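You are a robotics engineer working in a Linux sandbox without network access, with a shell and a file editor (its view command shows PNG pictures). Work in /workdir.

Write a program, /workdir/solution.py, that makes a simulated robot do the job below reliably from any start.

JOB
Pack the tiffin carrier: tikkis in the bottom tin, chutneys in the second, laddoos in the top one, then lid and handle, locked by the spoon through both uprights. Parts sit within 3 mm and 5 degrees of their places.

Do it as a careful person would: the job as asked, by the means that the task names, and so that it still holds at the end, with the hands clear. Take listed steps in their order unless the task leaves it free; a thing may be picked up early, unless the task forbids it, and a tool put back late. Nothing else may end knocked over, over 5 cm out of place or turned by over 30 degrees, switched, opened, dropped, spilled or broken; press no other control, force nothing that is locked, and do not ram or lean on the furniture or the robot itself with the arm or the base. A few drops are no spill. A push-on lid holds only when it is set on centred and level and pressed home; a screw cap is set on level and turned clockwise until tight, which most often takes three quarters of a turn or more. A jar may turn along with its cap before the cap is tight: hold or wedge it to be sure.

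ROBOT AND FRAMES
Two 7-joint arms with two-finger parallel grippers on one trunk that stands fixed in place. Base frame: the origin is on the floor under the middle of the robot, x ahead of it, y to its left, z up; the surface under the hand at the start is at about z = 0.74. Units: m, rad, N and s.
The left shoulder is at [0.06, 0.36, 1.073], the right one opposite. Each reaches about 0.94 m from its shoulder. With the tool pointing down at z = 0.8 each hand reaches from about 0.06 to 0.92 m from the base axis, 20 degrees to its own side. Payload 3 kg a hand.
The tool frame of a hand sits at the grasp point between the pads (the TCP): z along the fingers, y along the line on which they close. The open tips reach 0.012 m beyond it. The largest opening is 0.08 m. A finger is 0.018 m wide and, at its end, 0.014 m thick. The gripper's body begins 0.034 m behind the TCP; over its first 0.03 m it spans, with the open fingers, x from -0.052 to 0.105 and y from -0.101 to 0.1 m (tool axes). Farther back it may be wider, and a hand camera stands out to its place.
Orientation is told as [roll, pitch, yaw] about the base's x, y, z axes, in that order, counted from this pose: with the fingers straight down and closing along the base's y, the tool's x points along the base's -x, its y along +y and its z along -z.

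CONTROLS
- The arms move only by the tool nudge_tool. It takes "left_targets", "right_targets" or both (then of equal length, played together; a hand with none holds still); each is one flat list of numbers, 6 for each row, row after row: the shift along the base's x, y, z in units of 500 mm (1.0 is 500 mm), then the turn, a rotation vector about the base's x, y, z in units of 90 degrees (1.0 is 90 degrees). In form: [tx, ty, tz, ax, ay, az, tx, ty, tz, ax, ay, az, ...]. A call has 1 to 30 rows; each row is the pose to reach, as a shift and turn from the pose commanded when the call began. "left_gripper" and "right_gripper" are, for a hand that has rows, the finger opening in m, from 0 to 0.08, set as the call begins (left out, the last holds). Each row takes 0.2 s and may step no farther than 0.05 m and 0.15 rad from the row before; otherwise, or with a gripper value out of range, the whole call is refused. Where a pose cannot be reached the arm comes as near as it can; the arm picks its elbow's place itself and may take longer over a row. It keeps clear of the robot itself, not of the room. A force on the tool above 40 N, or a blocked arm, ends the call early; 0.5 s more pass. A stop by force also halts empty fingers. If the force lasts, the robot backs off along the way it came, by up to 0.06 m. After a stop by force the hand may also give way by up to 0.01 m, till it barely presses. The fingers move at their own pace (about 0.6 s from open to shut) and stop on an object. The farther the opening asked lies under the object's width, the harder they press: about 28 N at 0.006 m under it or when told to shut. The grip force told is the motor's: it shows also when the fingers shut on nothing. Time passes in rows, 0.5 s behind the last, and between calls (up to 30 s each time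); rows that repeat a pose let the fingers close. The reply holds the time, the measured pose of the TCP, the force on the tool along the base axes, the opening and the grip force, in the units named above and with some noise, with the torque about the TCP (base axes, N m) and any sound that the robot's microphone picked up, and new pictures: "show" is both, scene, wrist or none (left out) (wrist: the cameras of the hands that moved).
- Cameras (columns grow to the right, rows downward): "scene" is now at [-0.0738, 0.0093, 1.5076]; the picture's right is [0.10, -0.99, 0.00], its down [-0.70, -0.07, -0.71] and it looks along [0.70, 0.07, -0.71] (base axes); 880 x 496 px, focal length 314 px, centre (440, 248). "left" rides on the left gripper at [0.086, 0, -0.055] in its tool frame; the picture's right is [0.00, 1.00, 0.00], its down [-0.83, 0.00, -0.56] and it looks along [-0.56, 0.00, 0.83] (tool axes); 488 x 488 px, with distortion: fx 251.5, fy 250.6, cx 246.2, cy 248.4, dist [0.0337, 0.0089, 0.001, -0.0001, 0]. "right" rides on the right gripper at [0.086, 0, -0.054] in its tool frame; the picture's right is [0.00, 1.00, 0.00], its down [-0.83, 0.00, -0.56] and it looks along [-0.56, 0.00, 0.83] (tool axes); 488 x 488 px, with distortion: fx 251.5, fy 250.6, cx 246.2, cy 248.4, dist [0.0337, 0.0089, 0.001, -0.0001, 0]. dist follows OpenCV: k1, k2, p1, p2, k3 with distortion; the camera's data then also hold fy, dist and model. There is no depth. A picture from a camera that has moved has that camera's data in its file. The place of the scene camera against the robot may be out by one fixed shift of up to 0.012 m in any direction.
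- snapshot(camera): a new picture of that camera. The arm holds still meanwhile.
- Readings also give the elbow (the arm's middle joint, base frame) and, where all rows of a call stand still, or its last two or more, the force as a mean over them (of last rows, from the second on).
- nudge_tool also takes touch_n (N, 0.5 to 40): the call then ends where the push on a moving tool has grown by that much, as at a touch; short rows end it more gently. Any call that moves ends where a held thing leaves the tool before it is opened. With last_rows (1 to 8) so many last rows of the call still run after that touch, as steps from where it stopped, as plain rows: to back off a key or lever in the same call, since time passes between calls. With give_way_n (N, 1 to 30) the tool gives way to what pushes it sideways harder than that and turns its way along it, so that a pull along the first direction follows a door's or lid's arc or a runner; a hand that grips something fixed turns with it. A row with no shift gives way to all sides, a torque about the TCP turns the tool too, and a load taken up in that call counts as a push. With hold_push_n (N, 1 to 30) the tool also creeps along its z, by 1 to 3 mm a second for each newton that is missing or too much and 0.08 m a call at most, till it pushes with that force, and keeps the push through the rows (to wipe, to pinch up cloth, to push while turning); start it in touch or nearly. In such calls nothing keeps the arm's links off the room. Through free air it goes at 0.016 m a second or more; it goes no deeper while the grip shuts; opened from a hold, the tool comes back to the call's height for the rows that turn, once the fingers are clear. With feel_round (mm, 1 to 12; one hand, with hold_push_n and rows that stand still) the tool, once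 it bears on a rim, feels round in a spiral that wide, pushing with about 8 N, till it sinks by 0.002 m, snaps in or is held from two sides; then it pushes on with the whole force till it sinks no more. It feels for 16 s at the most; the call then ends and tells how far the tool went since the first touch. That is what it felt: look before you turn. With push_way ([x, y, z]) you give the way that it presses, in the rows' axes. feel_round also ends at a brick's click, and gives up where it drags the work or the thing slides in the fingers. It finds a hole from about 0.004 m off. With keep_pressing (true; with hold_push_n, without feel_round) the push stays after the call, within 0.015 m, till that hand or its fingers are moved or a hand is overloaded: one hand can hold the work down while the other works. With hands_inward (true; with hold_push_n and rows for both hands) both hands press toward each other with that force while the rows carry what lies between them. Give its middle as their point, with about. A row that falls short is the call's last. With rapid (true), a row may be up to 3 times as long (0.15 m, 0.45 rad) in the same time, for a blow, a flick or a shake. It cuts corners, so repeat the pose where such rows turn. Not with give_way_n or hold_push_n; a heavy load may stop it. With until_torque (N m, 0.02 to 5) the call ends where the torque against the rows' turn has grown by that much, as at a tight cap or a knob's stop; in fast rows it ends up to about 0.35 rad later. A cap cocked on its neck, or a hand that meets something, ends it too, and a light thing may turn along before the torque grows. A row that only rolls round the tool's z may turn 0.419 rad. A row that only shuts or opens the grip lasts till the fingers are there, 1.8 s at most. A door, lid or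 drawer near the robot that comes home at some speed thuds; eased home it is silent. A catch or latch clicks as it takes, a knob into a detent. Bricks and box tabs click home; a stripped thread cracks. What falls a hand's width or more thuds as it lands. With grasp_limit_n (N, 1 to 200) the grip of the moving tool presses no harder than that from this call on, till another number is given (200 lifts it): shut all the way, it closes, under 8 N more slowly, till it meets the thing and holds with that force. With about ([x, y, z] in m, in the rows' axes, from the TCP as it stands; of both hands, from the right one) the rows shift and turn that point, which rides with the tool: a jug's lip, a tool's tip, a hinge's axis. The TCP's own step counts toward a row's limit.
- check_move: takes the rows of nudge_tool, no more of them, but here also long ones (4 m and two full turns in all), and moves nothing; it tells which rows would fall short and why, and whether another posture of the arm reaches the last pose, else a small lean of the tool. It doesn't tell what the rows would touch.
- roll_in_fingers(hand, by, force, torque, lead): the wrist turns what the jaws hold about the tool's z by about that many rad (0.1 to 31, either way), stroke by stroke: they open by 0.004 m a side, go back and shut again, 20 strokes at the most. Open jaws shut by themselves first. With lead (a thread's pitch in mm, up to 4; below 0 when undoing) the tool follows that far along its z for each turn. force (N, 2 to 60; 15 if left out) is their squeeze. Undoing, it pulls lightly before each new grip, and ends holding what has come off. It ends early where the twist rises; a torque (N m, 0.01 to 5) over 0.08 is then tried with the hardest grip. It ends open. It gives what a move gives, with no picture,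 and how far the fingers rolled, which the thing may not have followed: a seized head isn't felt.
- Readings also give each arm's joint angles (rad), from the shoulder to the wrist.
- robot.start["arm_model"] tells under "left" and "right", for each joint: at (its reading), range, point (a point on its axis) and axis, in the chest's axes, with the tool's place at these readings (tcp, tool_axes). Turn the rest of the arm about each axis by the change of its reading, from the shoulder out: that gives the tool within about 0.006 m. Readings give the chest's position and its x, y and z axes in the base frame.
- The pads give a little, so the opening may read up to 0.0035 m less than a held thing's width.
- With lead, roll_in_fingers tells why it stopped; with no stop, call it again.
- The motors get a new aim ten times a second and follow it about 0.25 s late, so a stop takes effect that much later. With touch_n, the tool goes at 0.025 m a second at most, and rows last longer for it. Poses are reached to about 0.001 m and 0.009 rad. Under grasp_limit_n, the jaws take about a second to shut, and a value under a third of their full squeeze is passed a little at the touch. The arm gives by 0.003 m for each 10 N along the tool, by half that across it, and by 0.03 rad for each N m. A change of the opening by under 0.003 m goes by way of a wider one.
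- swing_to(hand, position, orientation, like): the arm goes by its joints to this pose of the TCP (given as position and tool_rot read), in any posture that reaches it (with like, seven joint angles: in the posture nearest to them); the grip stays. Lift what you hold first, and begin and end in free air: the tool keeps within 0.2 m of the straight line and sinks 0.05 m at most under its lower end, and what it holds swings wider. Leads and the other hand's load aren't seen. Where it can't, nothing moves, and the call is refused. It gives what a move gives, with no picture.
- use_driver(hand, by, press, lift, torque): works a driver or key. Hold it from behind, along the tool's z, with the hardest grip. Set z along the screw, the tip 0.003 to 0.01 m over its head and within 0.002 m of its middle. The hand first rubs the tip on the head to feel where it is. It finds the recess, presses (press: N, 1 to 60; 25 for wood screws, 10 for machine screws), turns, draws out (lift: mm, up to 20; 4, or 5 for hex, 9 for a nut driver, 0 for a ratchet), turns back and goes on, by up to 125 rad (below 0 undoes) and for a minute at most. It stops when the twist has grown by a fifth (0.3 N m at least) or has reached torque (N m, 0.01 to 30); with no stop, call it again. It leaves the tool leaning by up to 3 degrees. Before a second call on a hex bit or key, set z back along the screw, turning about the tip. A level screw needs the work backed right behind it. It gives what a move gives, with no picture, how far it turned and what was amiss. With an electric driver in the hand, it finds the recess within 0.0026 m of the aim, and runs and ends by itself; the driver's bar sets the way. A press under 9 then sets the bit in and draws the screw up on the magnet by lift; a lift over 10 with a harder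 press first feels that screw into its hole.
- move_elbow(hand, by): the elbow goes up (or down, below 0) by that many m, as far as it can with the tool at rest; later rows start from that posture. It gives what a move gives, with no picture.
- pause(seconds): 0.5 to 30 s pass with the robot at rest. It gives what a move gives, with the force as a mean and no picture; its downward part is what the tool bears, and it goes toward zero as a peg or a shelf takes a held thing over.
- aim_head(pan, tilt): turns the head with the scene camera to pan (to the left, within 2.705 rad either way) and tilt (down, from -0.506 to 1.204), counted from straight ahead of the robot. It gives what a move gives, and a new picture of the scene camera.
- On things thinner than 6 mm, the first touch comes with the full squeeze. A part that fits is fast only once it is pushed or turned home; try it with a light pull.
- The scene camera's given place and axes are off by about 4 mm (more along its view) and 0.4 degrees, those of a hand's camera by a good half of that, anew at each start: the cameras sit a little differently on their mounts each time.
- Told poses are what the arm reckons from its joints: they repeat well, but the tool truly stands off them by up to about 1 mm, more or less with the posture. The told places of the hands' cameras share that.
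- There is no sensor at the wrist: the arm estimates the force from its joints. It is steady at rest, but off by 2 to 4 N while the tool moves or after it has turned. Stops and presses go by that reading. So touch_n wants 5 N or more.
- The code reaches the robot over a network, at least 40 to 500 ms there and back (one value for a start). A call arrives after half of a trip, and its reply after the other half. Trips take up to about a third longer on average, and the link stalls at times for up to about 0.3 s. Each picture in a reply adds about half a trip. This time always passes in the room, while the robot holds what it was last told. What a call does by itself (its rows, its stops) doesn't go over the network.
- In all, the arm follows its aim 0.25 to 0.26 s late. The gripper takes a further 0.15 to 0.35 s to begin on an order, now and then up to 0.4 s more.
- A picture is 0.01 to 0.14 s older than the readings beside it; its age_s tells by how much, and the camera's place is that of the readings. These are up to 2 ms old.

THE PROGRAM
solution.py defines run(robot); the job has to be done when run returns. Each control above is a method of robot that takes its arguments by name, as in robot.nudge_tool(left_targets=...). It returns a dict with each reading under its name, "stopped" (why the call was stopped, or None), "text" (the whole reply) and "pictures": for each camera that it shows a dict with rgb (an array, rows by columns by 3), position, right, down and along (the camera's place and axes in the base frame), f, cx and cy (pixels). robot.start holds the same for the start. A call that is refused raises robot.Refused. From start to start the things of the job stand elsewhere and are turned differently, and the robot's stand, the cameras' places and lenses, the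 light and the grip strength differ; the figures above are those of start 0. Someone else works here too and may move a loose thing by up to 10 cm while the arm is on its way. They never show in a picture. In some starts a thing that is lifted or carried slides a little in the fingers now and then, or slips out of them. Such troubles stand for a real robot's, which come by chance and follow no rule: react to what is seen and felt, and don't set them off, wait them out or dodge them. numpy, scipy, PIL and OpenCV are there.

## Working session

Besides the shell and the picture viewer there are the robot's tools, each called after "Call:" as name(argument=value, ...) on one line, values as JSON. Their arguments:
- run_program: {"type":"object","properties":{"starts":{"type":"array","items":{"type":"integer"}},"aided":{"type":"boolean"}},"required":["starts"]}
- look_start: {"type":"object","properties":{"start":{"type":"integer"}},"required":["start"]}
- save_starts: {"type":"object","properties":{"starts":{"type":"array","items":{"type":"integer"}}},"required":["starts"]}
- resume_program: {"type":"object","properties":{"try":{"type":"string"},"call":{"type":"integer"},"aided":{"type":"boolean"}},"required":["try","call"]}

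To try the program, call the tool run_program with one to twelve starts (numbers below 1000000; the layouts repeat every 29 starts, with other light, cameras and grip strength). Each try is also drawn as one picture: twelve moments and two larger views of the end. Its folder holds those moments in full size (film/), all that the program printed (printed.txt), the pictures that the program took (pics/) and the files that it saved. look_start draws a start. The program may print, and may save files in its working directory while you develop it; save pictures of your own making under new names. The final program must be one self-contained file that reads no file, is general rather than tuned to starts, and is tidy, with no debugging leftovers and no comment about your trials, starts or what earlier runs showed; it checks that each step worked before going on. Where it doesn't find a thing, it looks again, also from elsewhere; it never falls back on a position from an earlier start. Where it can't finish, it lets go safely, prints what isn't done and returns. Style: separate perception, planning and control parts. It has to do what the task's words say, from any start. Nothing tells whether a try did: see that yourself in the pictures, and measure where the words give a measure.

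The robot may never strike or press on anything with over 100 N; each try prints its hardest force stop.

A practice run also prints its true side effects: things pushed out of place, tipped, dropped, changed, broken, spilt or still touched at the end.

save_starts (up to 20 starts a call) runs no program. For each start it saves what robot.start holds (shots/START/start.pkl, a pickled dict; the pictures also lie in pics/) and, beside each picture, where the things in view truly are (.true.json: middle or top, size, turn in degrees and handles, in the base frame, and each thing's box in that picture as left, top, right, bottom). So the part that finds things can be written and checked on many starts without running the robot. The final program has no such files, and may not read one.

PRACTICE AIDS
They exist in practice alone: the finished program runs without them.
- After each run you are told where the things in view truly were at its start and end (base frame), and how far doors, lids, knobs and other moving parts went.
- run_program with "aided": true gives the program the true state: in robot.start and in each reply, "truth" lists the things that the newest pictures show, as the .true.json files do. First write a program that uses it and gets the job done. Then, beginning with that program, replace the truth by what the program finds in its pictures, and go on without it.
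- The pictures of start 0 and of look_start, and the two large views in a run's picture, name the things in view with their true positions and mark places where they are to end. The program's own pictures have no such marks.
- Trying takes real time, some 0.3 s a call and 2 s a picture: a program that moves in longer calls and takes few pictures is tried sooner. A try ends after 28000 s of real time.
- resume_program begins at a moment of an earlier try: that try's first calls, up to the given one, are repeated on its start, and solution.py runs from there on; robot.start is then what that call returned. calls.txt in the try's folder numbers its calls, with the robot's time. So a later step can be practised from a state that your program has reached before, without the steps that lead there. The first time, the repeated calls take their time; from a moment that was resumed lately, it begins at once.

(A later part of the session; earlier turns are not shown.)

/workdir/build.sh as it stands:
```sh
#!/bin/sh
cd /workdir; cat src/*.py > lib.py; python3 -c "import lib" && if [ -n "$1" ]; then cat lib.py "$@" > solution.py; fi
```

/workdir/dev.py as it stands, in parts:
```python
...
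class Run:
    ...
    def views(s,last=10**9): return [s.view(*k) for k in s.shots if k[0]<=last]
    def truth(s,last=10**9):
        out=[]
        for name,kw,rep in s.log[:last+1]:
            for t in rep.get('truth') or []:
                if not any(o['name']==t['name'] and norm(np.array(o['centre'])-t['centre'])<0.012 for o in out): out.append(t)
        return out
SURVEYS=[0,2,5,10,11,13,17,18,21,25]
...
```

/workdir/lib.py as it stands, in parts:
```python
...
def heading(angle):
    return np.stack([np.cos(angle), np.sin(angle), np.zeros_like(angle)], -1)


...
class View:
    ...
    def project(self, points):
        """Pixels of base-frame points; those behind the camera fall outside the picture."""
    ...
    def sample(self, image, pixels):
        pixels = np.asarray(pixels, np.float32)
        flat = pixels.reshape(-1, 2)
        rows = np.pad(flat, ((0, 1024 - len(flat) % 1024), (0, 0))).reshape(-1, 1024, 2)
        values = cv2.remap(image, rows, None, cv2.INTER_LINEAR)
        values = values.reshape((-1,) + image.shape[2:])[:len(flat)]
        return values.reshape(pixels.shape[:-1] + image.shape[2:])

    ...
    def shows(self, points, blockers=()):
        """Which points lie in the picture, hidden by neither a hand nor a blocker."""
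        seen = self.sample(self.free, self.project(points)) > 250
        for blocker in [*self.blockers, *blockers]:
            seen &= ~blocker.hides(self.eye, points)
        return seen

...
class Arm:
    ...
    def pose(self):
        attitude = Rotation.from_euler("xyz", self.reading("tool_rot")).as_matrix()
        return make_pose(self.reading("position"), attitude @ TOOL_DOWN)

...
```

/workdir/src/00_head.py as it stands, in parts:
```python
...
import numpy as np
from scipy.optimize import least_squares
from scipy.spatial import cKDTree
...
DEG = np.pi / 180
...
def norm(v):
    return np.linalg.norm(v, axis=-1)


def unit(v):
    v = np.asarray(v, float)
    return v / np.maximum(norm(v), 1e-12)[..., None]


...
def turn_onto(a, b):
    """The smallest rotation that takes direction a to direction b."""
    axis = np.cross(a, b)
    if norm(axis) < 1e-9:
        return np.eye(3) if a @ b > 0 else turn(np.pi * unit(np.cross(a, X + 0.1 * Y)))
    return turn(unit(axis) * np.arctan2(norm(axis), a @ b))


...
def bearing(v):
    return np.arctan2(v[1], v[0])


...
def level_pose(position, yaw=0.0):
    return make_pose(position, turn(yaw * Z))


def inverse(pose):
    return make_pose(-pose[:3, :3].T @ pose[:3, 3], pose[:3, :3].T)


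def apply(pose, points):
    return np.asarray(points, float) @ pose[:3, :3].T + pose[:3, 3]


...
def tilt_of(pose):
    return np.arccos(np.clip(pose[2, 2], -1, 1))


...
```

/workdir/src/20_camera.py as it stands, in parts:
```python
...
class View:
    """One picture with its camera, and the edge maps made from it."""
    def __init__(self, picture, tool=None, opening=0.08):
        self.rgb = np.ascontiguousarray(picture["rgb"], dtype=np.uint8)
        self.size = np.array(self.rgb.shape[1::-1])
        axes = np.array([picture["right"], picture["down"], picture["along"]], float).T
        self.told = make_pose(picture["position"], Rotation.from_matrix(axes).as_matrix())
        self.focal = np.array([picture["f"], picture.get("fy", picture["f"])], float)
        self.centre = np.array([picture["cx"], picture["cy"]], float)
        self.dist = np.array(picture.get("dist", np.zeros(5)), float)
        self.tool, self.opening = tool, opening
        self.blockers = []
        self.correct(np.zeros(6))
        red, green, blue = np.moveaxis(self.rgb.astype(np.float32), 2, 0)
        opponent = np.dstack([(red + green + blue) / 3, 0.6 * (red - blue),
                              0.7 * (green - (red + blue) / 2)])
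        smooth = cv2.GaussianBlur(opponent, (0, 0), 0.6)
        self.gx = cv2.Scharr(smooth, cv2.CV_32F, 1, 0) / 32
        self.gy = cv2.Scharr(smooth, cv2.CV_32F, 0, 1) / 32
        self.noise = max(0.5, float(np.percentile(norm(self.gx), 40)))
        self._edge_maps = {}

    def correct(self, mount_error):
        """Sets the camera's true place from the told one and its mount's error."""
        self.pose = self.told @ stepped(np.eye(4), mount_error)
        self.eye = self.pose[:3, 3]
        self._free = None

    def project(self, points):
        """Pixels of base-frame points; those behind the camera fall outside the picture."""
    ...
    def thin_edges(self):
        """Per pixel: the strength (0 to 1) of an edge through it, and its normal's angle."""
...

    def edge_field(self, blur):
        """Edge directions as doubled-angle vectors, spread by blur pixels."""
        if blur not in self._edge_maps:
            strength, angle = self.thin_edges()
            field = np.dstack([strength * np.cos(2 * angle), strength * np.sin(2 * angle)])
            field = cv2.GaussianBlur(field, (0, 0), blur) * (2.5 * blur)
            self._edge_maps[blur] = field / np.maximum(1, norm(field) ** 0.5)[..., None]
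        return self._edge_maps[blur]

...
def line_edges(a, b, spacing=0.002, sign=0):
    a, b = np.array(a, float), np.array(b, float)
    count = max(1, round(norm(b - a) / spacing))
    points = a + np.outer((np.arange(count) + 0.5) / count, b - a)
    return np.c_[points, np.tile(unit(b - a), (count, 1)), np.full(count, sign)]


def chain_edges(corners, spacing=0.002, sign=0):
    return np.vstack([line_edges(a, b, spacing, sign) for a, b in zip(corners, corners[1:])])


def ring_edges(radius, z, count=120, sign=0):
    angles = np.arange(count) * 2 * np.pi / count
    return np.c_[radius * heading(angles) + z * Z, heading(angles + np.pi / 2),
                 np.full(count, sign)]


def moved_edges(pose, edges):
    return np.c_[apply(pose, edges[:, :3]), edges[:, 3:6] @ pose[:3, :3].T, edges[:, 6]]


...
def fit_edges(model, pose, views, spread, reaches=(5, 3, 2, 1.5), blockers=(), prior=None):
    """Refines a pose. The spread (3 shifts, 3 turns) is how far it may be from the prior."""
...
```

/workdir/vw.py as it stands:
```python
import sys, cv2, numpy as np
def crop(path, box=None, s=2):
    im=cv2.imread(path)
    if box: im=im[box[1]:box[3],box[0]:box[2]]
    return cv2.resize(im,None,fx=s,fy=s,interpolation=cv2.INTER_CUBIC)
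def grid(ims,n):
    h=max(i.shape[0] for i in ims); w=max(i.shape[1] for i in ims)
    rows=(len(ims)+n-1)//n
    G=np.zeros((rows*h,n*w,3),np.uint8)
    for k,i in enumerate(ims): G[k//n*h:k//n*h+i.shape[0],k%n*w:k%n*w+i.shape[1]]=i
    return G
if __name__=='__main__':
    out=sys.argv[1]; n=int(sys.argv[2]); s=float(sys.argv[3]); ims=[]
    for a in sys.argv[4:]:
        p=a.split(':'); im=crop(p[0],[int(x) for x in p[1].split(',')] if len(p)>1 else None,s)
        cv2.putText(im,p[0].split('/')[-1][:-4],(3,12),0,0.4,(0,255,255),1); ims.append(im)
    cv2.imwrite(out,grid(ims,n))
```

View /workdir/v/ortho.png

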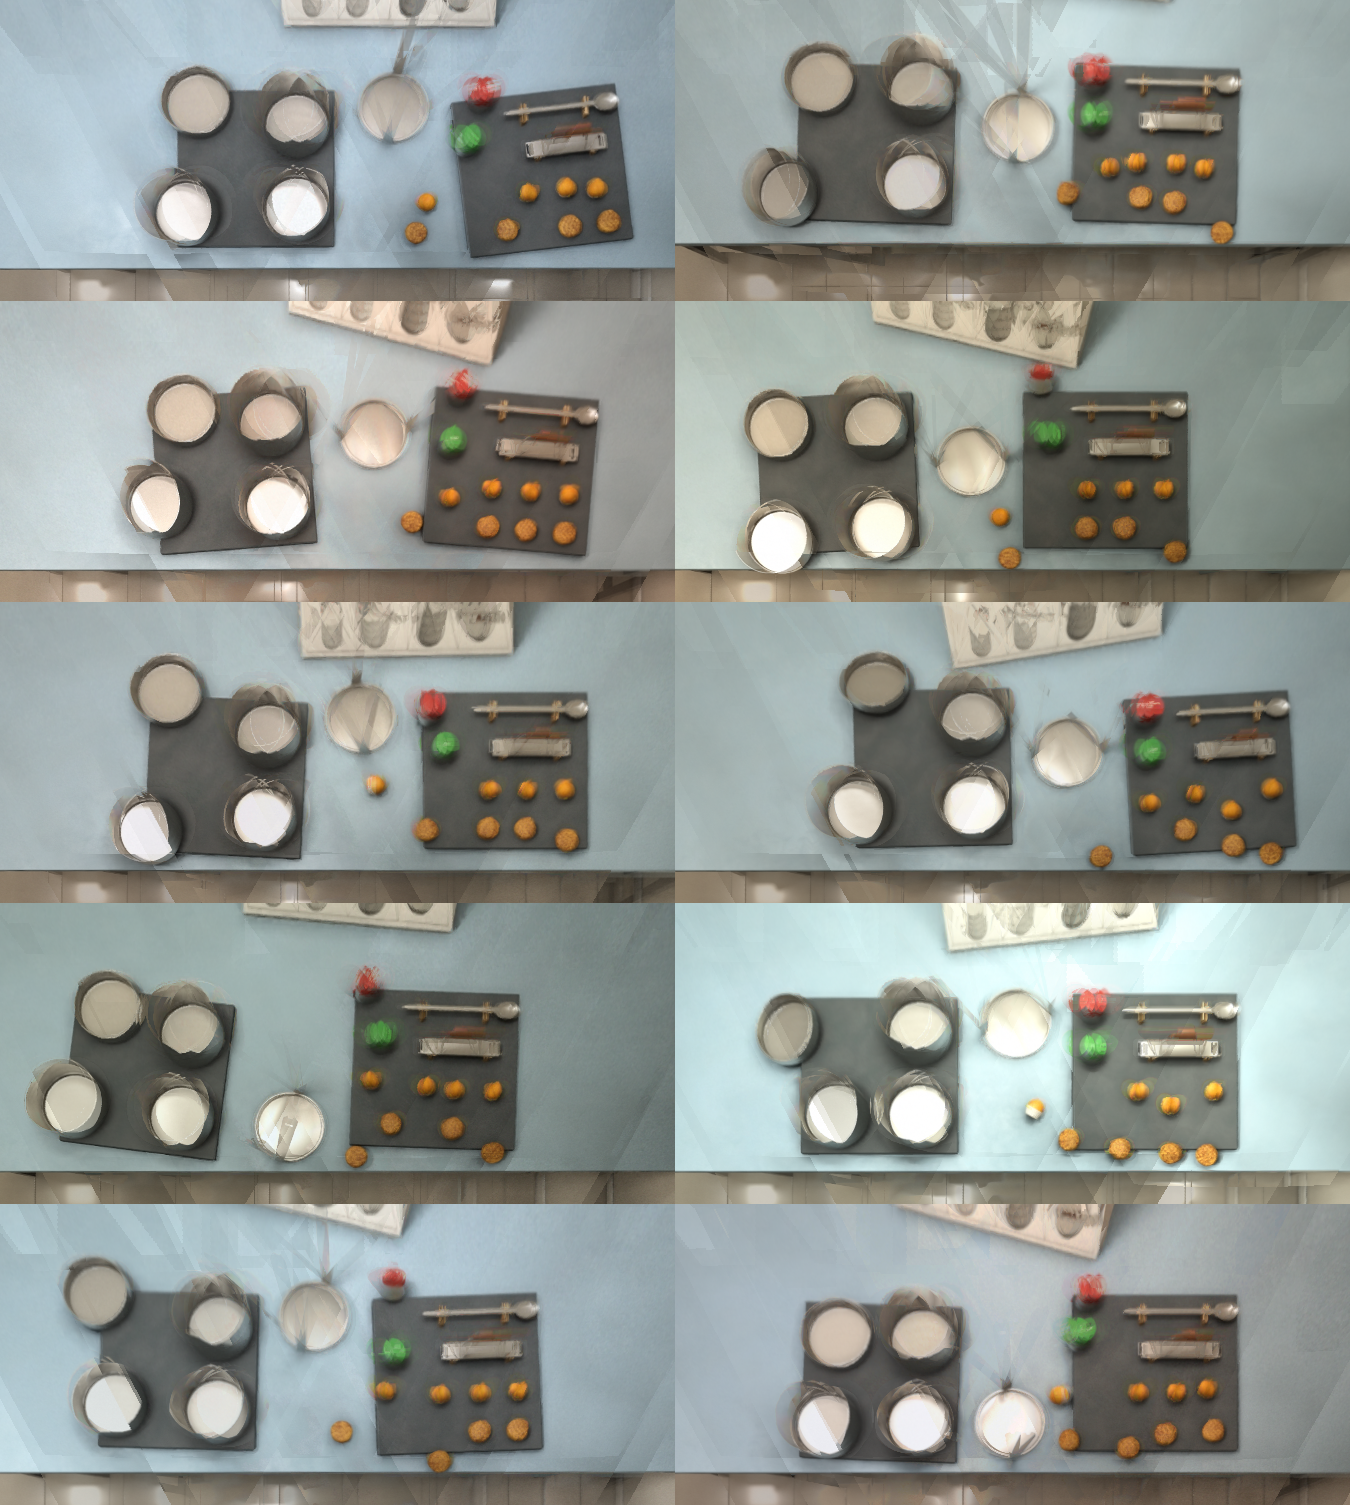

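View /workdir/start0/pics/000_scene.png

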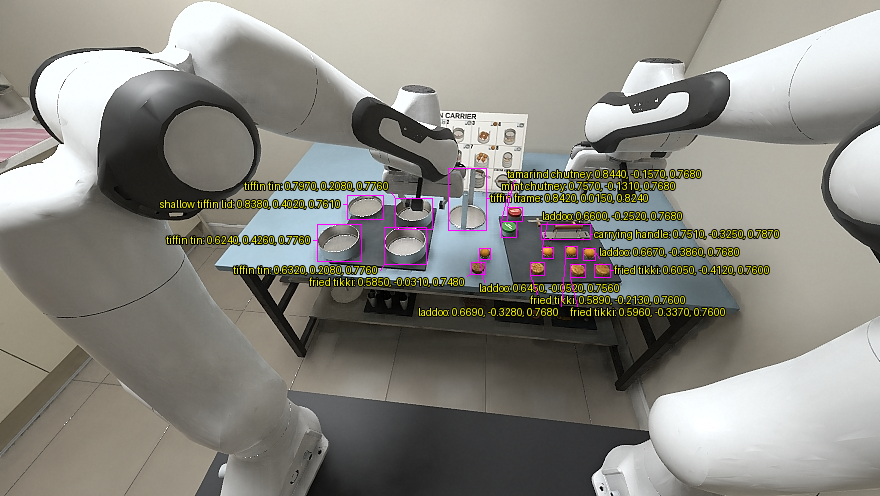

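```bash
cd /workdir && cat > t2.py <<'EOF'
from dev import *
from collections import defaultdict
S=defaultdict(list)
def add(v,truth):
    for t in truth:
        n=t['name']; c=np.array(t['centre'])
        if t['tilt']>5: continue
        if n=='fried tikki': c=c+0.008*Z; r=0.015
        elif n=='laddoo': c=c+0.008*Z; r=0.009
        elif 'chutney' in n: c=c+0.016*Z; r=0.021
        elif n=='carrying handle': c=c+0.016*Z; r=0.004
        elif n=='tiffin frame': c=c*[1,1,0]+0.743*Z; r=0.05
        else: continue
        P=c+np.vstack([k*r*heading(np.arange(20)*np.pi/10) for k in ((1,.9) if 'chut' in n else (.3,.6,1))])
        if v.shows(P).all(): S[n].append(np.median(v.sample(v.rgb,v.project(P)).astype(float),0))
for s in SURVEYS:
    R=Run(f'6/{s}'); T=R.truth()
    for v in R.views(): add(v,T)
for n,a in S.items():
    a=np.array(a); r,g,b=a.T; q=[2,10,50,90,98]
    print(n,len(a),'max',np.percentile(a.max(1),q).round(),'g/r',np.percentile(g/r,q).round(2),'b/r',np.percentile(b/r,q).round(2),'hue',np.percentile((g-b)/(r-b+1e-3),q).round(2))
EOF
python3 t2.py; ls runs/005_start1/pics | grep png | tr '\n' ' '; ls runs/004_start1/pics | grep png | tr '\n' ' '; python3 vw.py v/a.png 8 0.42 $(ls runs/004_start1/pics/*t.png | tail -n +3) $(ls runs/005_start1/pics/*t.png | tail -n +3)
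```

```text
tiffin frame 83 max [148. 162. 210. 254. 255.] g/r [0.87 0.91 0.96 1.   1.  ] b/r [0.75 0.81 0.88 0.98 1.01] hue [0.   0.46 0.62 0.88 1.  ]
fried tikki 173 max [130. 144. 180. 206. 222.] g/r [0.62 0.64 0.68 0.71 0.73] b/r [0.26 0.29 0.34 0.39 0.43] hue [0.46 0.47 0.52 0.54 0.56]
laddoo 244 max [179. 204. 235. 255. 255.] g/r [0.6  0.62 0.66 0.74 0.95] b/r [0.16 0.18 0.22 0.31 0.45] hue [0.51 0.52 0.56 0.62 0.91]
mint chutney 85 max [120. 136. 162. 193. 253.] g/r [1.48 1.56 1.71 1.86 1.92] b/r [0.76 0.8  0.86 0.94 0.96] hue [ 3.33  4.06  6.1  13.29 20.83]
tamarind chutney 59 max [157. 167. 196. 234. 252.] g/r [0.33 0.36 0.41 0.46 0.53] b/r [0.27 0.28 0.34 0.41 0.45] hue [0.05 0.06 0.09 0.11 0.14]
carrying handle 64 max [ 97. 102. 127. 151. 195.] g/r [0.56 0.58 0.64 0.7  0.74] b/r [0.33 0.35 0.42 0.52 0.56] hue [0.32 0.34 0.37 0.41 0.42]
000_left.png 000_right.png 000_scene.png 002_right.png 003_right.png 007_right.png 012_right.png 013_right.png 014_right.png 016_right.png 017_right.png 020_right.png 021_right.png 024_right.png 025_right.png 026_right.png 029_right.png 030_right.png 033_right.png 037_left.png 038_left.png 039_left.png 040_left.png 043_right.png 046_right.png 049_right.png 051_right.png 052_left.png 054_left.png 055_left.png 056_left.png 057_left.png 059_right.png 061_right.png 065_right.png 072_left.png 074_left.png 075_left.png 076_left.png 077_left.png 080_right.png 082_right.png 092_left.png 093_left.png 094_left.png 095_left.png 095_scene.png 097_left.png 097_scene.png 101_left.png 101_scene.png 000_left.png 000_right.png 000_scene.png 001_right.png 002_right.png 003_right.png 004_right.png 006_right.png 007_right.png 009_right.png 011_right.png 014_left.png 015_left.png 017_left.png 019_left.png 021_left.png 024_left.png 025_left.png 025_scene.png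 027_left.png 028_left.png 031_left.png 
```

View /workdir/v/a.png

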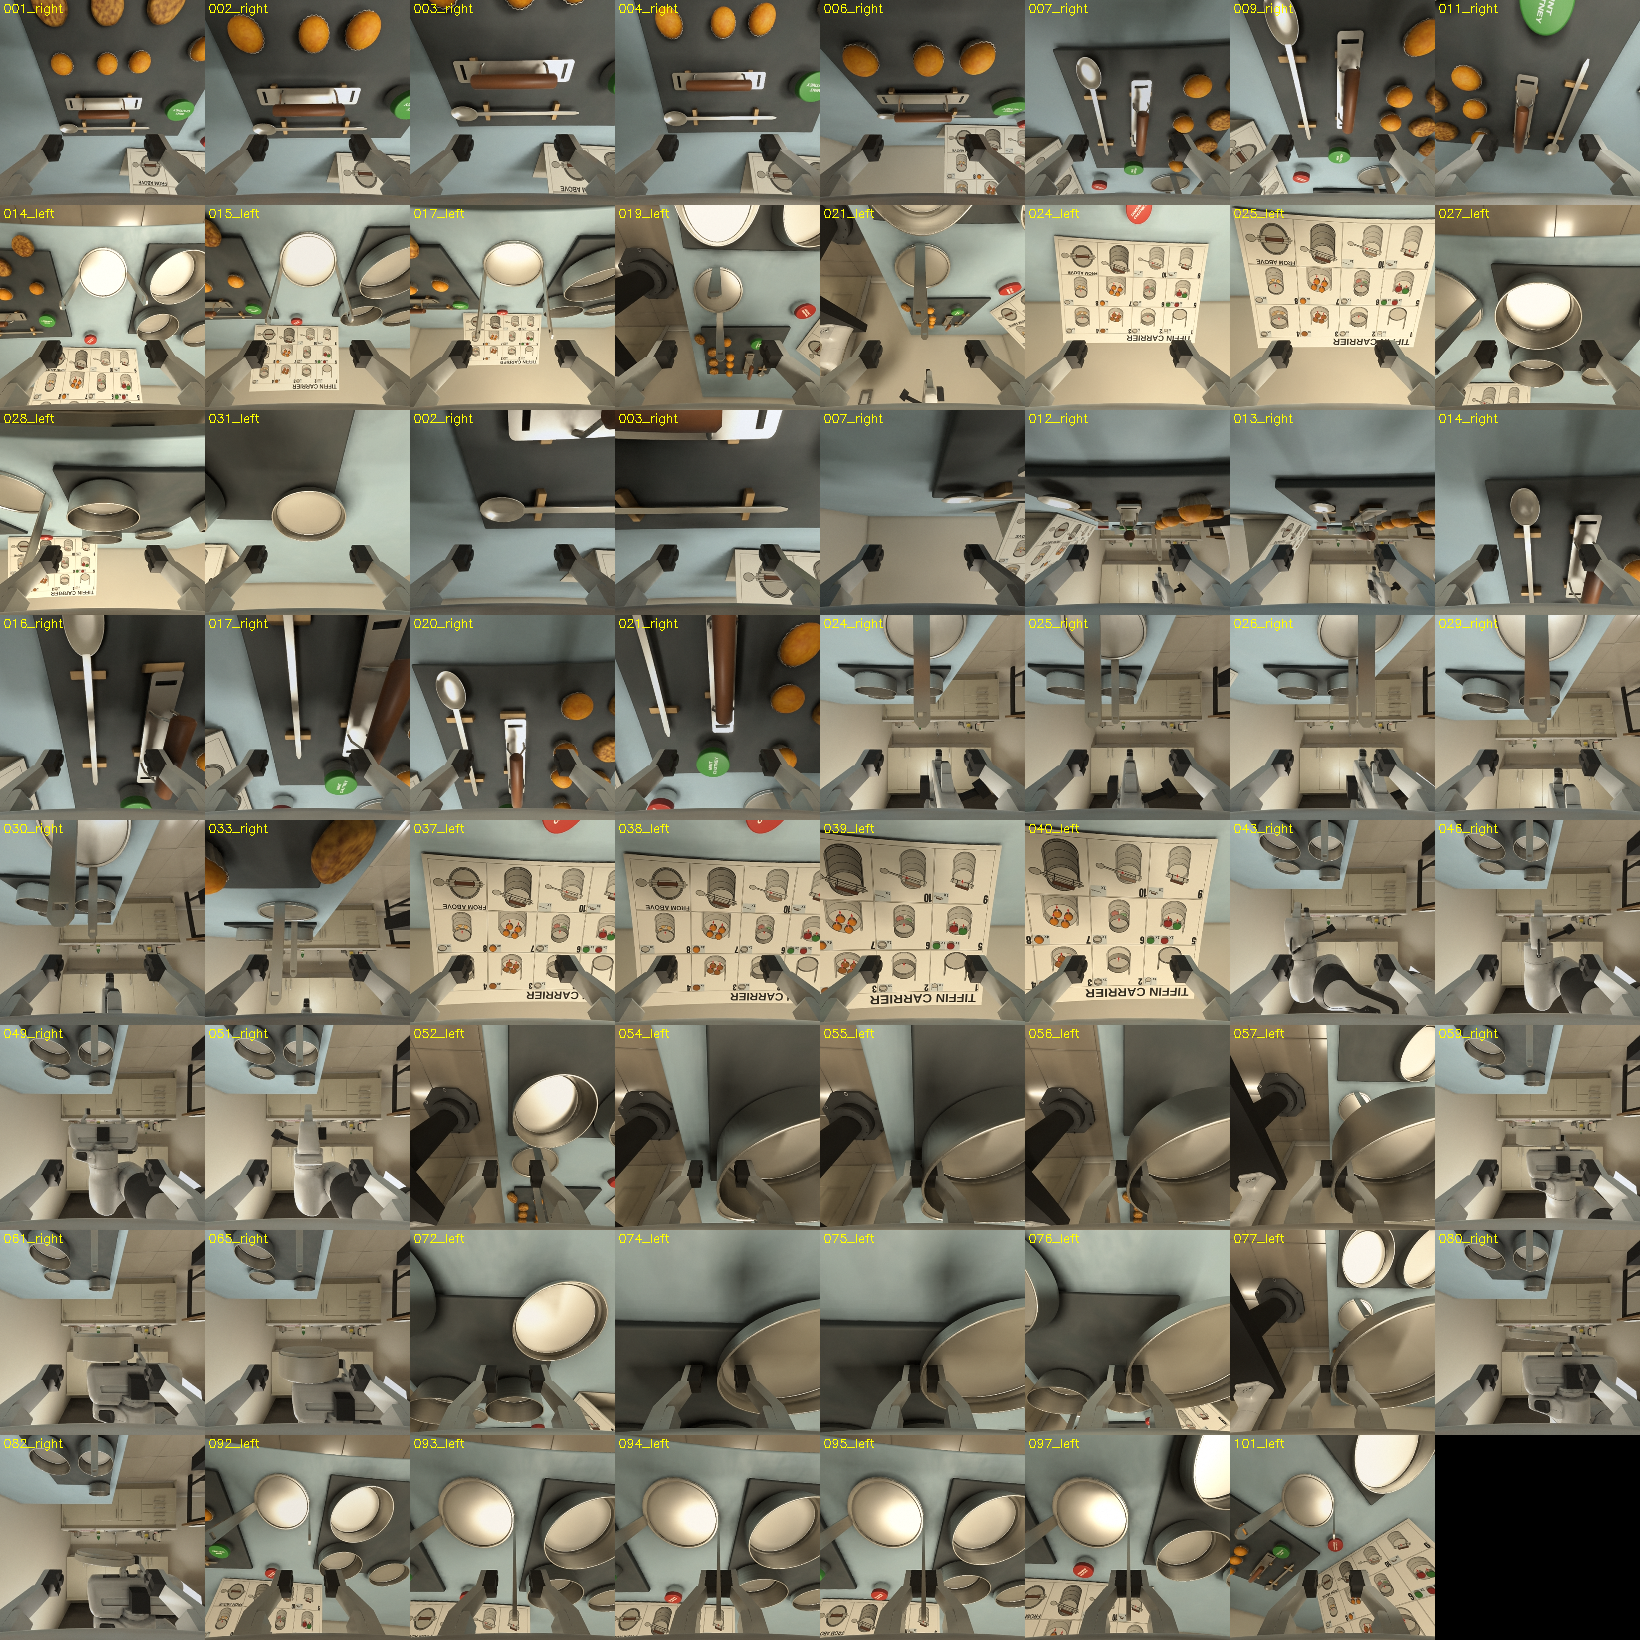

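```bash
cd /workdir && cat > src/30_shapes.py <<'EOF'

# ============================================================================
# Perception: the shapes of the things
# ============================================================================
# Food has its origin in its middle, everything else in the middle of its
# underside. The uprights, the handle and the spoon lie along their x.

TABLE_Z, MAT_Z, REST_Z = 0.740, 0.752, 0.764
TIN_RADIUS, TIN_WALL, TIN_HEIGHT, LID_HEIGHT = 0.066, 0.0025, 0.048, 0.018
TIN_FLOOR, TIN_PITCH, FRAME_FLOOR = 0.003, 0.042, 0.003
UPRIGHT_X, UPRIGHT_TOP, HOLE_Z = 0.070, 0.168, 0.153
GRIP_Z, GRIP_RADIUS = 0.0385, 0.008
STEM_HALF, STEM_WIDTH, STEM_HEIGHT = 0.0905, 0.008, 0.003
CARD_SLOPE = np.array([np.sin(30 * DEG), 0, np.cos(30 * DEG)])


def ticks(low, high, spacing):
    return np.linspace(low, high, int(np.ceil((high - low) / spacing)) + 1)


class Box:
    """A solid block between two corners."""

    def __init__(self, a, b):
        self.low, self.high = np.minimum(a, b), np.maximum(a, b)

    def hides(self, eye, points):
        sight = eye - points + 1e-12
        a, b = (self.low + 2e-4 - points) / sight, (self.high - 2e-4 - points) / sight
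        return np.minimum(a, b).max(-1).clip(0) < np.maximum(a, b).min(-1).clip(None, 1)

    def skin(self, spacing=0.0015):
        axes = [ticks(low, high, spacing) for low, high in zip(self.low, self.high)]
        faces = [np.meshgrid(*[a[[0, -1]] if k == flat else a for k, a in enumerate(axes)])
                 for flat in range(3)]
        return np.vstack([np.reshape(face, (3, -1)).T for face in faces])


class Cup:
    """An upright round wall, closed by a floor at some height."""

    def __init__(self, radius, low, high, floor):
        self.radius, self.low, self.high, self.floor = radius, low, high, floor

    def hides(self, eye, points):
        sight = eye - points + 1e-12
        start, way = points[..., :2], sight[..., :2]
        a, b = (way ** 2).sum(-1), (start * way).sum(-1)
        square = b * b - a * ((start ** 2).sum(-1) - self.radius ** 2)
        share = (self.floor - points[..., 2]) / sight[..., 2]
        hidden = (share > 0) & (share < 1) & (norm(start + share[..., None] * way) < self.radius)
        for side in (-1, 1):
            share = (-b + side * np.sqrt(square.clip(0))) / a
            z = points[..., 2] + share * sight[..., 2]
            hidden |= (square > 0) & (share > 0) & (share < 1) & (z > self.low) & (z < self.high)
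        return hidden

    def skin(self, spacing=0.0015):
        rings = [(r, self.floor) for r in ticks(0, self.radius, spacing)]
        rings += [(self.radius, z) for z in ticks(self.low, self.high, max(spacing, 0.005))]
        return revolved(rings, spacing)


def revolved(rings, spacing=0.003):
    """Points on rings given as (radius, height)."""
    return np.vstack([ring_edges(r, z, int(2 * np.pi * r / spacing) + 1)[:, :3] for r, z in rings])


def outline_edges(points, eye, spacing=0.002, sign=0):
    """The outline of a convex body, given by points on it. Sign 1: it is the brighter side."""
    local = (points - eye) @ turn_onto(Z, unit(eye - points.mean(0)))
    flat = (local[:, :2] / -local[:, 2:]).astype(np.float32)
    hull = cv2.convexHull(1000 * flat, returnPoints=False).ravel()
    corners = points[np.r_[hull, hull[0]]]
    lengths = np.r_[0, np.cumsum(norm(np.diff(flat[np.r_[hull, hull[0]]], axis=0)))]
    marks = ticks(0, lengths[-1], spacing / -local[:, 2].mean())
    ends = np.stack([np.interp(marks, lengths, column) for column in corners.T], -1)
    return np.c_[(ends[1:] + ends[:-1]) / 2, unit(np.diff(ends, axis=0)),
                 np.full(len(ends) - 1, sign)]


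def plate_edges(corners, thickness, eye, spacing=0.002, sign=0):
    """A plate's silhouette along a chain of corners, the plate lying to the chain's left."""
    edges = chain_edges(np.array(corners, float), spacing, sign)
    sight = eye - edges[:, :3]
    facing = np.sign(sight @ thickness)
    side_shown = np.sign((np.cross(edges[:, 3:6], thickness) * sight).sum(1))
    edges[:, :3] -= np.outer(facing * side_shown, thickness / 2)
    edges[:, 6] *= facing
    return edges


class Shape:
    """What a kind of thing looks like and the room that it takes."""

    def __init__(self, name, solids, all_edges, tint=None):
        self.name, self.solids, self.all_edges, self.tint = name, solids, all_edges, tint
        self.skin = np.vstack([solid.skin() for solid in solids]).astype(np.float32)

    def hides(self, eye, points):
        return np.any([solid.hides(eye, points) for solid in self.solids], 0)

    def edges(self, eye):
        edges = self.all_edges(eye)
        return edges[~self.hides(eye, edges[:, :3])]


def tin_shape(name, height):
    rings = np.vstack([ring_edges(TIN_RADIUS, height), ring_edges(TIN_RADIUS - TIN_WALL, height),
                       ring_edges(TIN_RADIUS, 0.0065, 60), ring_edges(0.0596, 0.0035, 60)])

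    def all_edges(eye):
        half = np.arccos(min(1, TIN_RADIUS / max(norm(eye[:2]), 1e-6)))
        sides = TIN_RADIUS * heading(bearing(eye) + np.array([-half, half] if half > 0.4 else []))
        return np.vstack([rings, *(line_edges(side + 0.008 * Z, side + height * Z, 0.004)
                                   for side in sides)])

    return Shape(name, [Cup(TIN_RADIUS - TIN_WALL / 2, 0.0, height - 2e-4, 0.002)], all_edges)


def upright_edges(side, eye, low=0.012, spacing=0.004):
    """The outline of one upright from some height up, and its hole."""
    outline = [(0.00915, low), (0.00915, 0.161), (0.00375, UPRIGHT_TOP)]
    outline += [(-y, z) for y, z in outline[::-1]]
    hole = [(0.0056 * y, HOLE_Z + 0.003 * z) for y, z in [(1, 1), (1, -1), (-1, -1), (-1, 1), (1, 1)]]
    return np.vstack([plate_edges([(side * UPRIGHT_X, y, z) for y, z in chain], 0.0025 * X, eye,
                                  spacing) for chain in (outline, hole)])


def frame_edges(eye):
    return np.vstack([ring_edges(0.0693, 0.0055, 90), ring_edges(0.066, 0.0055, 90),
                      ring_edges(0.0633, FRAME_FLOOR, 90),
                      upright_edges(-1, eye), upright_edges(1, eye)])


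def handle_edges(eye):
    quarter = np.array([(0.080, 0.011), (0.0788, 0.0138), (0.076, 0.015)])
    outline = np.vstack([quarter, quarter[::-1] * (-1, 1), -quarter, quarter[::-1] * (1, -1),
                         quarter[:1]])
    slot = np.array([(1, 1), (1, -1), (-1, -1), (-1, 1), (1, 1)]) * (0.0024, 0.0104)
    plate = [plate_edges([(x, y, 0.00125) for x, y in chain], 0.0025 * Z, eye)
             for chain in (outline, slot + (UPRIGHT_X, 0), slot - (UPRIGHT_X, 0))]
    grip = revolved([(GRIP_RADIUS, -0.045), (GRIP_RADIUS, 0.045)], 0.002)[:, ::-1] + GRIP_Z * Z
    return np.vstack([*plate, outline_edges(grip, eye)])


def spoon_edges(eye):
    side = [(0.002 - STEM_HALF, STEM_WIDTH / 2), (STEM_HALF - 0.008, STEM_WIDTH / 2),
            (STEM_HALF, 0.0015)]
    stem = [(x, -y, STEM_HEIGHT / 2) for x, y in side] + [(x, y, STEM_HEIGHT / 2)
                                                          for x, y in side[::-1]]
    bowl = revolved([(0.023, STEM_HEIGHT), (0.0225, 0.001), (0.016, -0.0025), (0.003, -0.005)])
    bowl = outline_edges(bowl * (1, 0.71, 1) - (STEM_HALF + 0.023) * X, eye)
    return np.vstack([plate_edges(stem, STEM_HEIGHT * Z, eye), bowl[bowl[:, 0] < -STEM_HALF - 0.002]])


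def card_shape():
    """The standing instruction card; x points from the middle of its foot to its back."""
    rows = [line_edges(up * CARD_SLOPE - half * Y, up * CARD_SLOPE + half * Y, 0.008)
            for up, half in [(0.004, 0.21), (0.012, 0.2), (0.0995, 0.2), (0.187, 0.2)]]
    columns = [line_edges(y * Y + 0.012 * CARD_SLOPE, y * Y + 0.27 * CARD_SLOPE, 0.008)
               for y in (-0.21, -0.201, -0.1005, 0, 0.1005, 0.201, 0.21)]
    layers = [Box((z * np.tan(30 * DEG) + 0.002, -0.209, z - 0.02), (0.16, 0.209, z))
              for z in ticks(0.02, 0.26, 0.02)]
    return Shape("card", layers, lambda eye: np.vstack(rows + columns))


def mat_shape(width):
    corners = [(0.155 * x, width / 2 * y, 0.006)
               for x, y in [(1, 1), (-1, 1), (-1, -1), (1, -1), (1, 1)]]
    return Shape("mat", [Box((-0.155, -width / 2, 0), (0.155, width / 2, MAT_Z - TABLE_Z))],
                 lambda eye: plate_edges(corners, 0.012 * Z, eye, 0.006, sign=-1))


def food_shape(name, tint, radius, height, coloured_rings):
    """A round piece of food, known by the outline of its coloured part."""
    coloured = revolved(coloured_rings)
    shape = Shape(name, [Cup(radius, -height / 2, height / 2, height / 2)], None, tint)
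    shape.edges = lambda eye: outline_edges(coloured, eye, 0.003, sign=1)
    shape.radius, shape.height = radius, height
    return shape


TIN, LID = tin_shape("tin", TIN_HEIGHT), tin_shape("lid", LID_HEIGHT)
FRAME = Shape("frame", [Cup(0.068, 0, 0.005, 0.002)] + [
    Box((side * 0.06875, -half, low), (side * 0.07125, half, high)) for side in (-1, 1)
    for half, low, high in [(0.009, 0, 0.150), (0.009, 0.156, 0.161), (0.0037, 0.16, UPRIGHT_TOP)]],
    frame_edges)
HANDLE = Shape("handle", [Box((-0.067, -0.015, 0), (0.067, 0.015, 0.0025)),
                          Box((-0.045, -0.0056, GRIP_Z - 0.0056), (0.045, 0.0056, GRIP_Z + 0.0056))]
               + [Box((side * 0.073, -0.012, 0), (side * 0.079, 0.012, 0.0025)) for side in (-1, 1)],
               handle_edges)
SPOON = Shape("spoon", [Box((-STEM_HALF, -0.004, 0), (STEM_HALF - 0.008, 0.004, STEM_HEIGHT)),
                        Box((-0.129, -0.011, 0.0005), (-0.098, 0.011, 0.0025))], spoon_edges)
CARD, MATS = card_shape(), [mat_shape(0.33), mat_shape(0.31)]
TIKKI = food_shape("tikki", "orange", 0.0213, 0.017, [
    (r, side * z) for r, z in [(0.0165, 0.0083), (0.0198, 0.006), (0.0213, 0.002)] for side in (-1, 1)])
LADDOO = food_shape("laddoo", "orange", 0.018, 0.033,
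                    0.0165 * heading(np.arange(-10, 90, 12) * DEG)[:, :2])
MINT, TAMARIND = (food_shape(name + " chutney", tint, 0.025, 0.032, [(0.025, 0.007), (0.025, 0.016)])
                  for name, tint in [("mint", "green"), ("tamarind", "red")])


class Thing:
    """A shape at a pose."""

    def __init__(self, shape, pose):
        self.shape, self.pose = shape, pose

    @property
    def position(self):
        return self.pose[:3, 3]

    def hides(self, eye, points):
        back = inverse(self.pose)
        return self.shape.hides(apply(back, eye), apply(back, points))

    def skin(self):
        return apply(self.pose, self.shape.skin)

EOF
cat > src/40_find.py <<'EOF'

# ============================================================================
# Perception: finding the things
# ============================================================================

CELL, MAP_ORIGIN, MAP_SIZE = 0.002, np.array([0.36, -0.66]), (400, 768)


def cells_of(points):
    """Index of the table map's cell under each point; the map's border stands for beyond."""
    cells = np.rint((points[..., :2] - MAP_ORIGIN) / CELL).astype(int)
    return cells[..., 0].clip(0, MAP_SIZE[0] - 1), cells[..., 1].clip(0, MAP_SIZE[1] - 1)


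def peaks(scores, count, apart):
    """The highest cells of a table map that lie apart, each with its place and score."""
    scores = scores.astype(np.float32)
    for _ in range(count):
        cell = np.unravel_index(scores.argmax(), MAP_SIZE)
        yield cell, MAP_ORIGIN + CELL * np.array(cell), scores[cell]
        cv2.circle(scores, (int(cell[1]), int(cell[0])), round(apart / CELL), -1e9, -1)


class Overlay:
    """Several views laid over one another on level planes, to search the whole table."""

    def __init__(self, views):
        self.views, self._spectra = views, {}

    def spectrum(self, z):
        """Fourier transform of the views' edges on a plane, as doubled-angle complex numbers."""
        if z not in self._spectra:
            field = np.zeros(MAP_SIZE, np.complex64)
            for view in self.views:
                strength, rays = view.edge_rays()
                if view.eye[2] > z + 0.05:
                    a, b = view.eye + rays * ((z - view.eye[2]) / rays[..., 2:])
                    way = (b - a) @ [1, 1j, 0]
                    np.add.at(field, cells_of((a + b) / 2), strength * (way / abs(way)) ** 2
                              * np.minimum(abs(way) / CELL, 1))
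            field[[0, -1]] = field[:, [0, -1]] = 0
            self._spectra[z] = fft.fft2(ndimage.gaussian_filter(field, 0.9))
        return self._spectra[z]

    def search(self, shape, heights, yaws=(0.0,), count=4, apart=0.05):
        """The level poses at which a shape's level edges are best borne out."""
        edges = shape.edges(np.array([-1.0, 0.0, 50.0]))
        edges = edges[np.abs(edges[:, 5]) < 0.1]
        layers = np.rint(edges[:, 2] / 0.003).astype(int)
        best, choice = np.zeros(MAP_SIZE), np.zeros((*MAP_SIZE, 2))
        for yaw in yaws:
            turned = moved_edges(level_pose((0, 0, 0), yaw), edges)
            stencils = {}
            for layer in set(layers):
                part, stencil = turned[layers == layer], np.zeros(MAP_SIZE, np.complex64)
                np.add.at(stencil, tuple(np.rint(part[:, :2] / CELL).astype(int).T),
                          (part[:, 3:5] @ [1, 1j]) ** 2)
                stencils[layer] = fft.fft2(stencil).conj()
            for z in heights:
                scores = fft.ifft2(sum(self.spectrum(round(z + 0.003 * layer, 3)) * stencil
                                       for layer, stencil in stencils.items())).real
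                choice[scores > best] = z, yaw
                best = np.maximum(best, scores)
        return [level_pose((*place, choice[cell][0]), choice[cell][1])
                for cell, place, _ in peaks(best, count, apart)]

    def patches(self, tint, z, count):
        """Middles of the patches that have a colour in most of the views that show them."""
        spots = np.dstack([MAP_ORIGIN + CELL * np.dstack(np.indices(MAP_SIZE)), np.full(MAP_SIZE, z)])
        votes, voters = np.zeros(MAP_SIZE), np.zeros(MAP_SIZE)
        for view in self.views:
            pixels = view.project(spots)
            free = view.sample(view.free, pixels) / 255
            votes += free * view.sample(view.tinted(tint).rgb[..., 0], pixels) / 255
            voters += free
        solid = (votes > 0.3 * np.maximum(voters, 2)).astype(np.uint8)
        depth = cv2.GaussianBlur(cv2.distanceTransform(solid, cv2.DIST_L2, 5), (0, 0), 1) * CELL
        return [np.array([*place, z]) for _, place, size in peaks(depth, count, 0.028) if size > 0.007]

EOF
python3 - <<'EOF'
import re
p='/workdir/src/00_head.py'; s=open(p).read()
s=s.replace("from scipy.optimize","from scipy import fft, ndimage\nfrom scipy.optimize"); open(p,'w').write(s)
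p='/workdir/src/20_camera.py'; s=open(p).read()
s=s.replace('''        self.tool, self.opening = tool, opening
''','''        self.picture, self.tool, self.opening = picture, tool, opening
''')
s=s.replace('''        self.blockers = []
        self.correct(np.zeros(6))
''','''        self.blockers = []
''').replace('''        self._edge_maps = {}

    def correct''','''        self.correct(np.zeros(6))

    def correct''').replace('''        self._free = None

    def project''','''        self.mount_error, self._free, self._made = mount_error, None, {}

    def tinted(self, tint):
        """The same view, bright where the picture has a food's colour and black elsewhere."""
        if tint is None:
            return self
        if tint not in self._made:
            red, green, blue = np.moveaxis(cv2.GaussianBlur(self.rgb.astype(np.float32),
                                                            (0, 0), 0.6), 2, 0)
            excess = {"orange": np.minimum(0.65 * red - blue, 4 * (green - 0.3 * red - 0.7 * blue)),
                      "red": np.minimum(0.7 * red - green, 4 * (0.3 * red + 0.7 * blue - green)),
                      "green": 0.8 * green - np.maximum(red, blue)}[tint]
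            mask = np.clip(excess / (0.18 * np.maximum(red, green) + 4), 0, 1)
            view = View({**self.picture, "rgb": np.dstack([255 * mask] * 3)}, self.tool, self.opening)
            view.correct(self.mount_error)
            view.blockers = self.blockers
            self._made[tint] = view
        return self._made[tint]

    def project''').replace('_edge_maps','_made')
s=s.replace('''    def edge_field(self, blur):''','''    def edge_rays(self):
        """The strength of each edge pixel below the horizon, and the rays of its two ends."""
        if "rays" not in self._made:
            strength, angle = self.thin_edges()
            marked = strength > 0
            pixels = np.argwhere(marked)[:, ::-1]
            along = 0.5 * heading(angle[marked] + np.pi / 2)[:, :2]
            rays = np.array([self.rays(pixels - along), self.rays(pixels + along)])
            below = rays[0, :, 2] < -0.2
            self._made["rays"] = strength[marked][below], rays[:, below]
        return self._made["rays"]

    def edge_field(self, blur):''')
open(p,'w').write(s)
EOF
./build.sh; cat > t3.py <<'EOF'
from dev import *
import sys
def show(f): return f"{f.pose[:3,3]} yaw {bearing(f.pose[:3,0])/DEG:6.1f} tilt {tilt_of(f.pose)/DEG:4.1f} sup {f.support:.2f} n {f.count}"
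for s in map(int,sys.argv[1:]):
    R=Run(f'6/{s}'); V=R.views(); O=Overlay(V); print('---',s)
    for sh,hs,yaws,n in [(MATS[0],[TABLE_Z],np.arange(-15,16)*DEG,2),(MATS[1],[TABLE_Z],np.arange(-15,16)*DEG,2),(CARD,[TABLE_Z],np.arange(-30,31)*DEG,2),(TIN,[.74,.746,.752],[0],4),(LID,[.74,.746,.752],[0],3),(FRAME,[.74],[0],2),(HANDLE,[.764],np.arange(0,180,2)*DEG,2),(SPOON,[.764],np.arange(0,360,1.5)*DEG,2)]:
        t=time.time(); P=O.search(sh,hs,yaws,n,0.2 if sh in MATS else 0.08); t1=time.time()
        for p in P: print(sh.name,p[:3,3],show(fit_edges(sh.edges,p,V,[.01,.01,.01,.1,.1,.1])))
        print('   t',round(t1-t,1),round(time.time()-t1,1))
    for t in R.truth():
        if 'tiffin' in t['name'] or 'handle' in t['name']: print(t['name'],t['centre'],t['yaw'],t['tilt'])
EOF
python3 t3.py 10
```

```text
--- 10
mat [ 0.714 -0.06   0.74 ] [ 0.7129 -0.0614  0.7406] yaw    0.0 tilt  0.6 sup 0.68 n 1726
mat [0.672 0.268 0.74 ] [0.6689 0.2661 0.7209] yaw   -0.7 tilt  6.1 sup 0.17 n 1635
   t 2.0 0.2
mat [ 0.714 -0.052  0.74 ] [ 0.7128 -0.0516  0.7408] yaw    0.0 tilt  0.5 sup 0.63 n 1694
mat [0.672 0.26  0.74 ] [0.6687 0.2555 0.7201] yaw   -0.8 tilt  6.6 sup 0.17 n 1603
   t 0.9 0.2
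card [ 0.552 -0.008  0.74 ] [ 0.5508 -0.0095  0.7348] yaw    0.0 tilt  1.3 sup 0.20 n 2684
card [ 0.552 -0.096  0.74 ] [ 0.5508 -0.0953  0.7344] yaw    0.0 tilt  1.3 sup 0.20 n 2522
   t 3.1 0.3
tin [0.594 0.386 0.752] [0.5951 0.3864 0.7512] yaw   -0.0 tilt  0.2 sup 0.73 n 2028
tin [0.792 0.398 0.752] [0.7952 0.3991 0.7508] yaw   -0.0 tilt  1.0 sup 0.66 n 2282
tin [0.726 0.21  0.74 ] [0.7323 0.2098 0.7426] yaw    0.0 tilt  8.3 sup 0.25 n 2936
tin [0.568 0.586 0.752] [0.5688 0.5877 0.7507] yaw   -0.0 tilt  0.2 sup 0.77 n 964
   t 0.8 0.3
lid [0.728 0.21  0.74 ] [0.732  0.2097 0.7294] yaw    0.0 tilt  4.1 sup 0.56 n 3057
lid [0.592 0.386 0.74 ] [0.5913 0.3855 0.7365] yaw   -0.0 tilt  3.8 sup 0.44 n 2108
lid [0.792 0.588 0.752] [0.7938 0.5884 0.7508] yaw   -0.0 tilt  1.1 sup 0.67 n 1757
   t 0.3 0.3
frame [0.732 0.21  0.74 ] [0.7334 0.2103 0.7389] yaw    0.5 tilt  2.1 sup 0.42 n 3686
frame [0.596 0.39  0.74 ] [0.5954 0.3895 0.7416] yaw   -1.2 tilt  2.2 sup 0.31 n 2642
   t 0.2 0.4
handle [ 0.75  -0.106  0.764] [ 0.7505 -0.105   0.7638] yaw   90.3 tilt  2.1 sup 0.83 n 2577
handle [ 0.842 -0.07   0.764] [ 0.87   -0.0737  0.7323] yaw   88.6 tilt  9.0 sup 0.41 n 3140
   t 4.2 0.4
spoon [ 0.824 -0.08   0.764] [ 0.8258 -0.0805  0.7626] yaw   89.9 tilt  3.7 sup 0.81 n 2009
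spoon [ 0.552 -0.08   0.764] [ 0.5545 -0.0854  0.7533] yaw   90.1 tilt 22.8 sup 0.64 n 1543
   t 6.6 0.4
tiffin frame [0.734, 0.211, 0.824] -85.0 0
tiffin tin [0.595, 0.387, 0.776] 95.0 0
tiffin tin [0.568, 0.588, 0.776] -140.0 0
tiffin tin [0.795, 0.4, 0.776] -87.0 0
shallow tiffin lid [0.794, 0.59, 0.761] -122.0 0
carrying handle [0.75, -0.105, 0.787] -90.0 0
```

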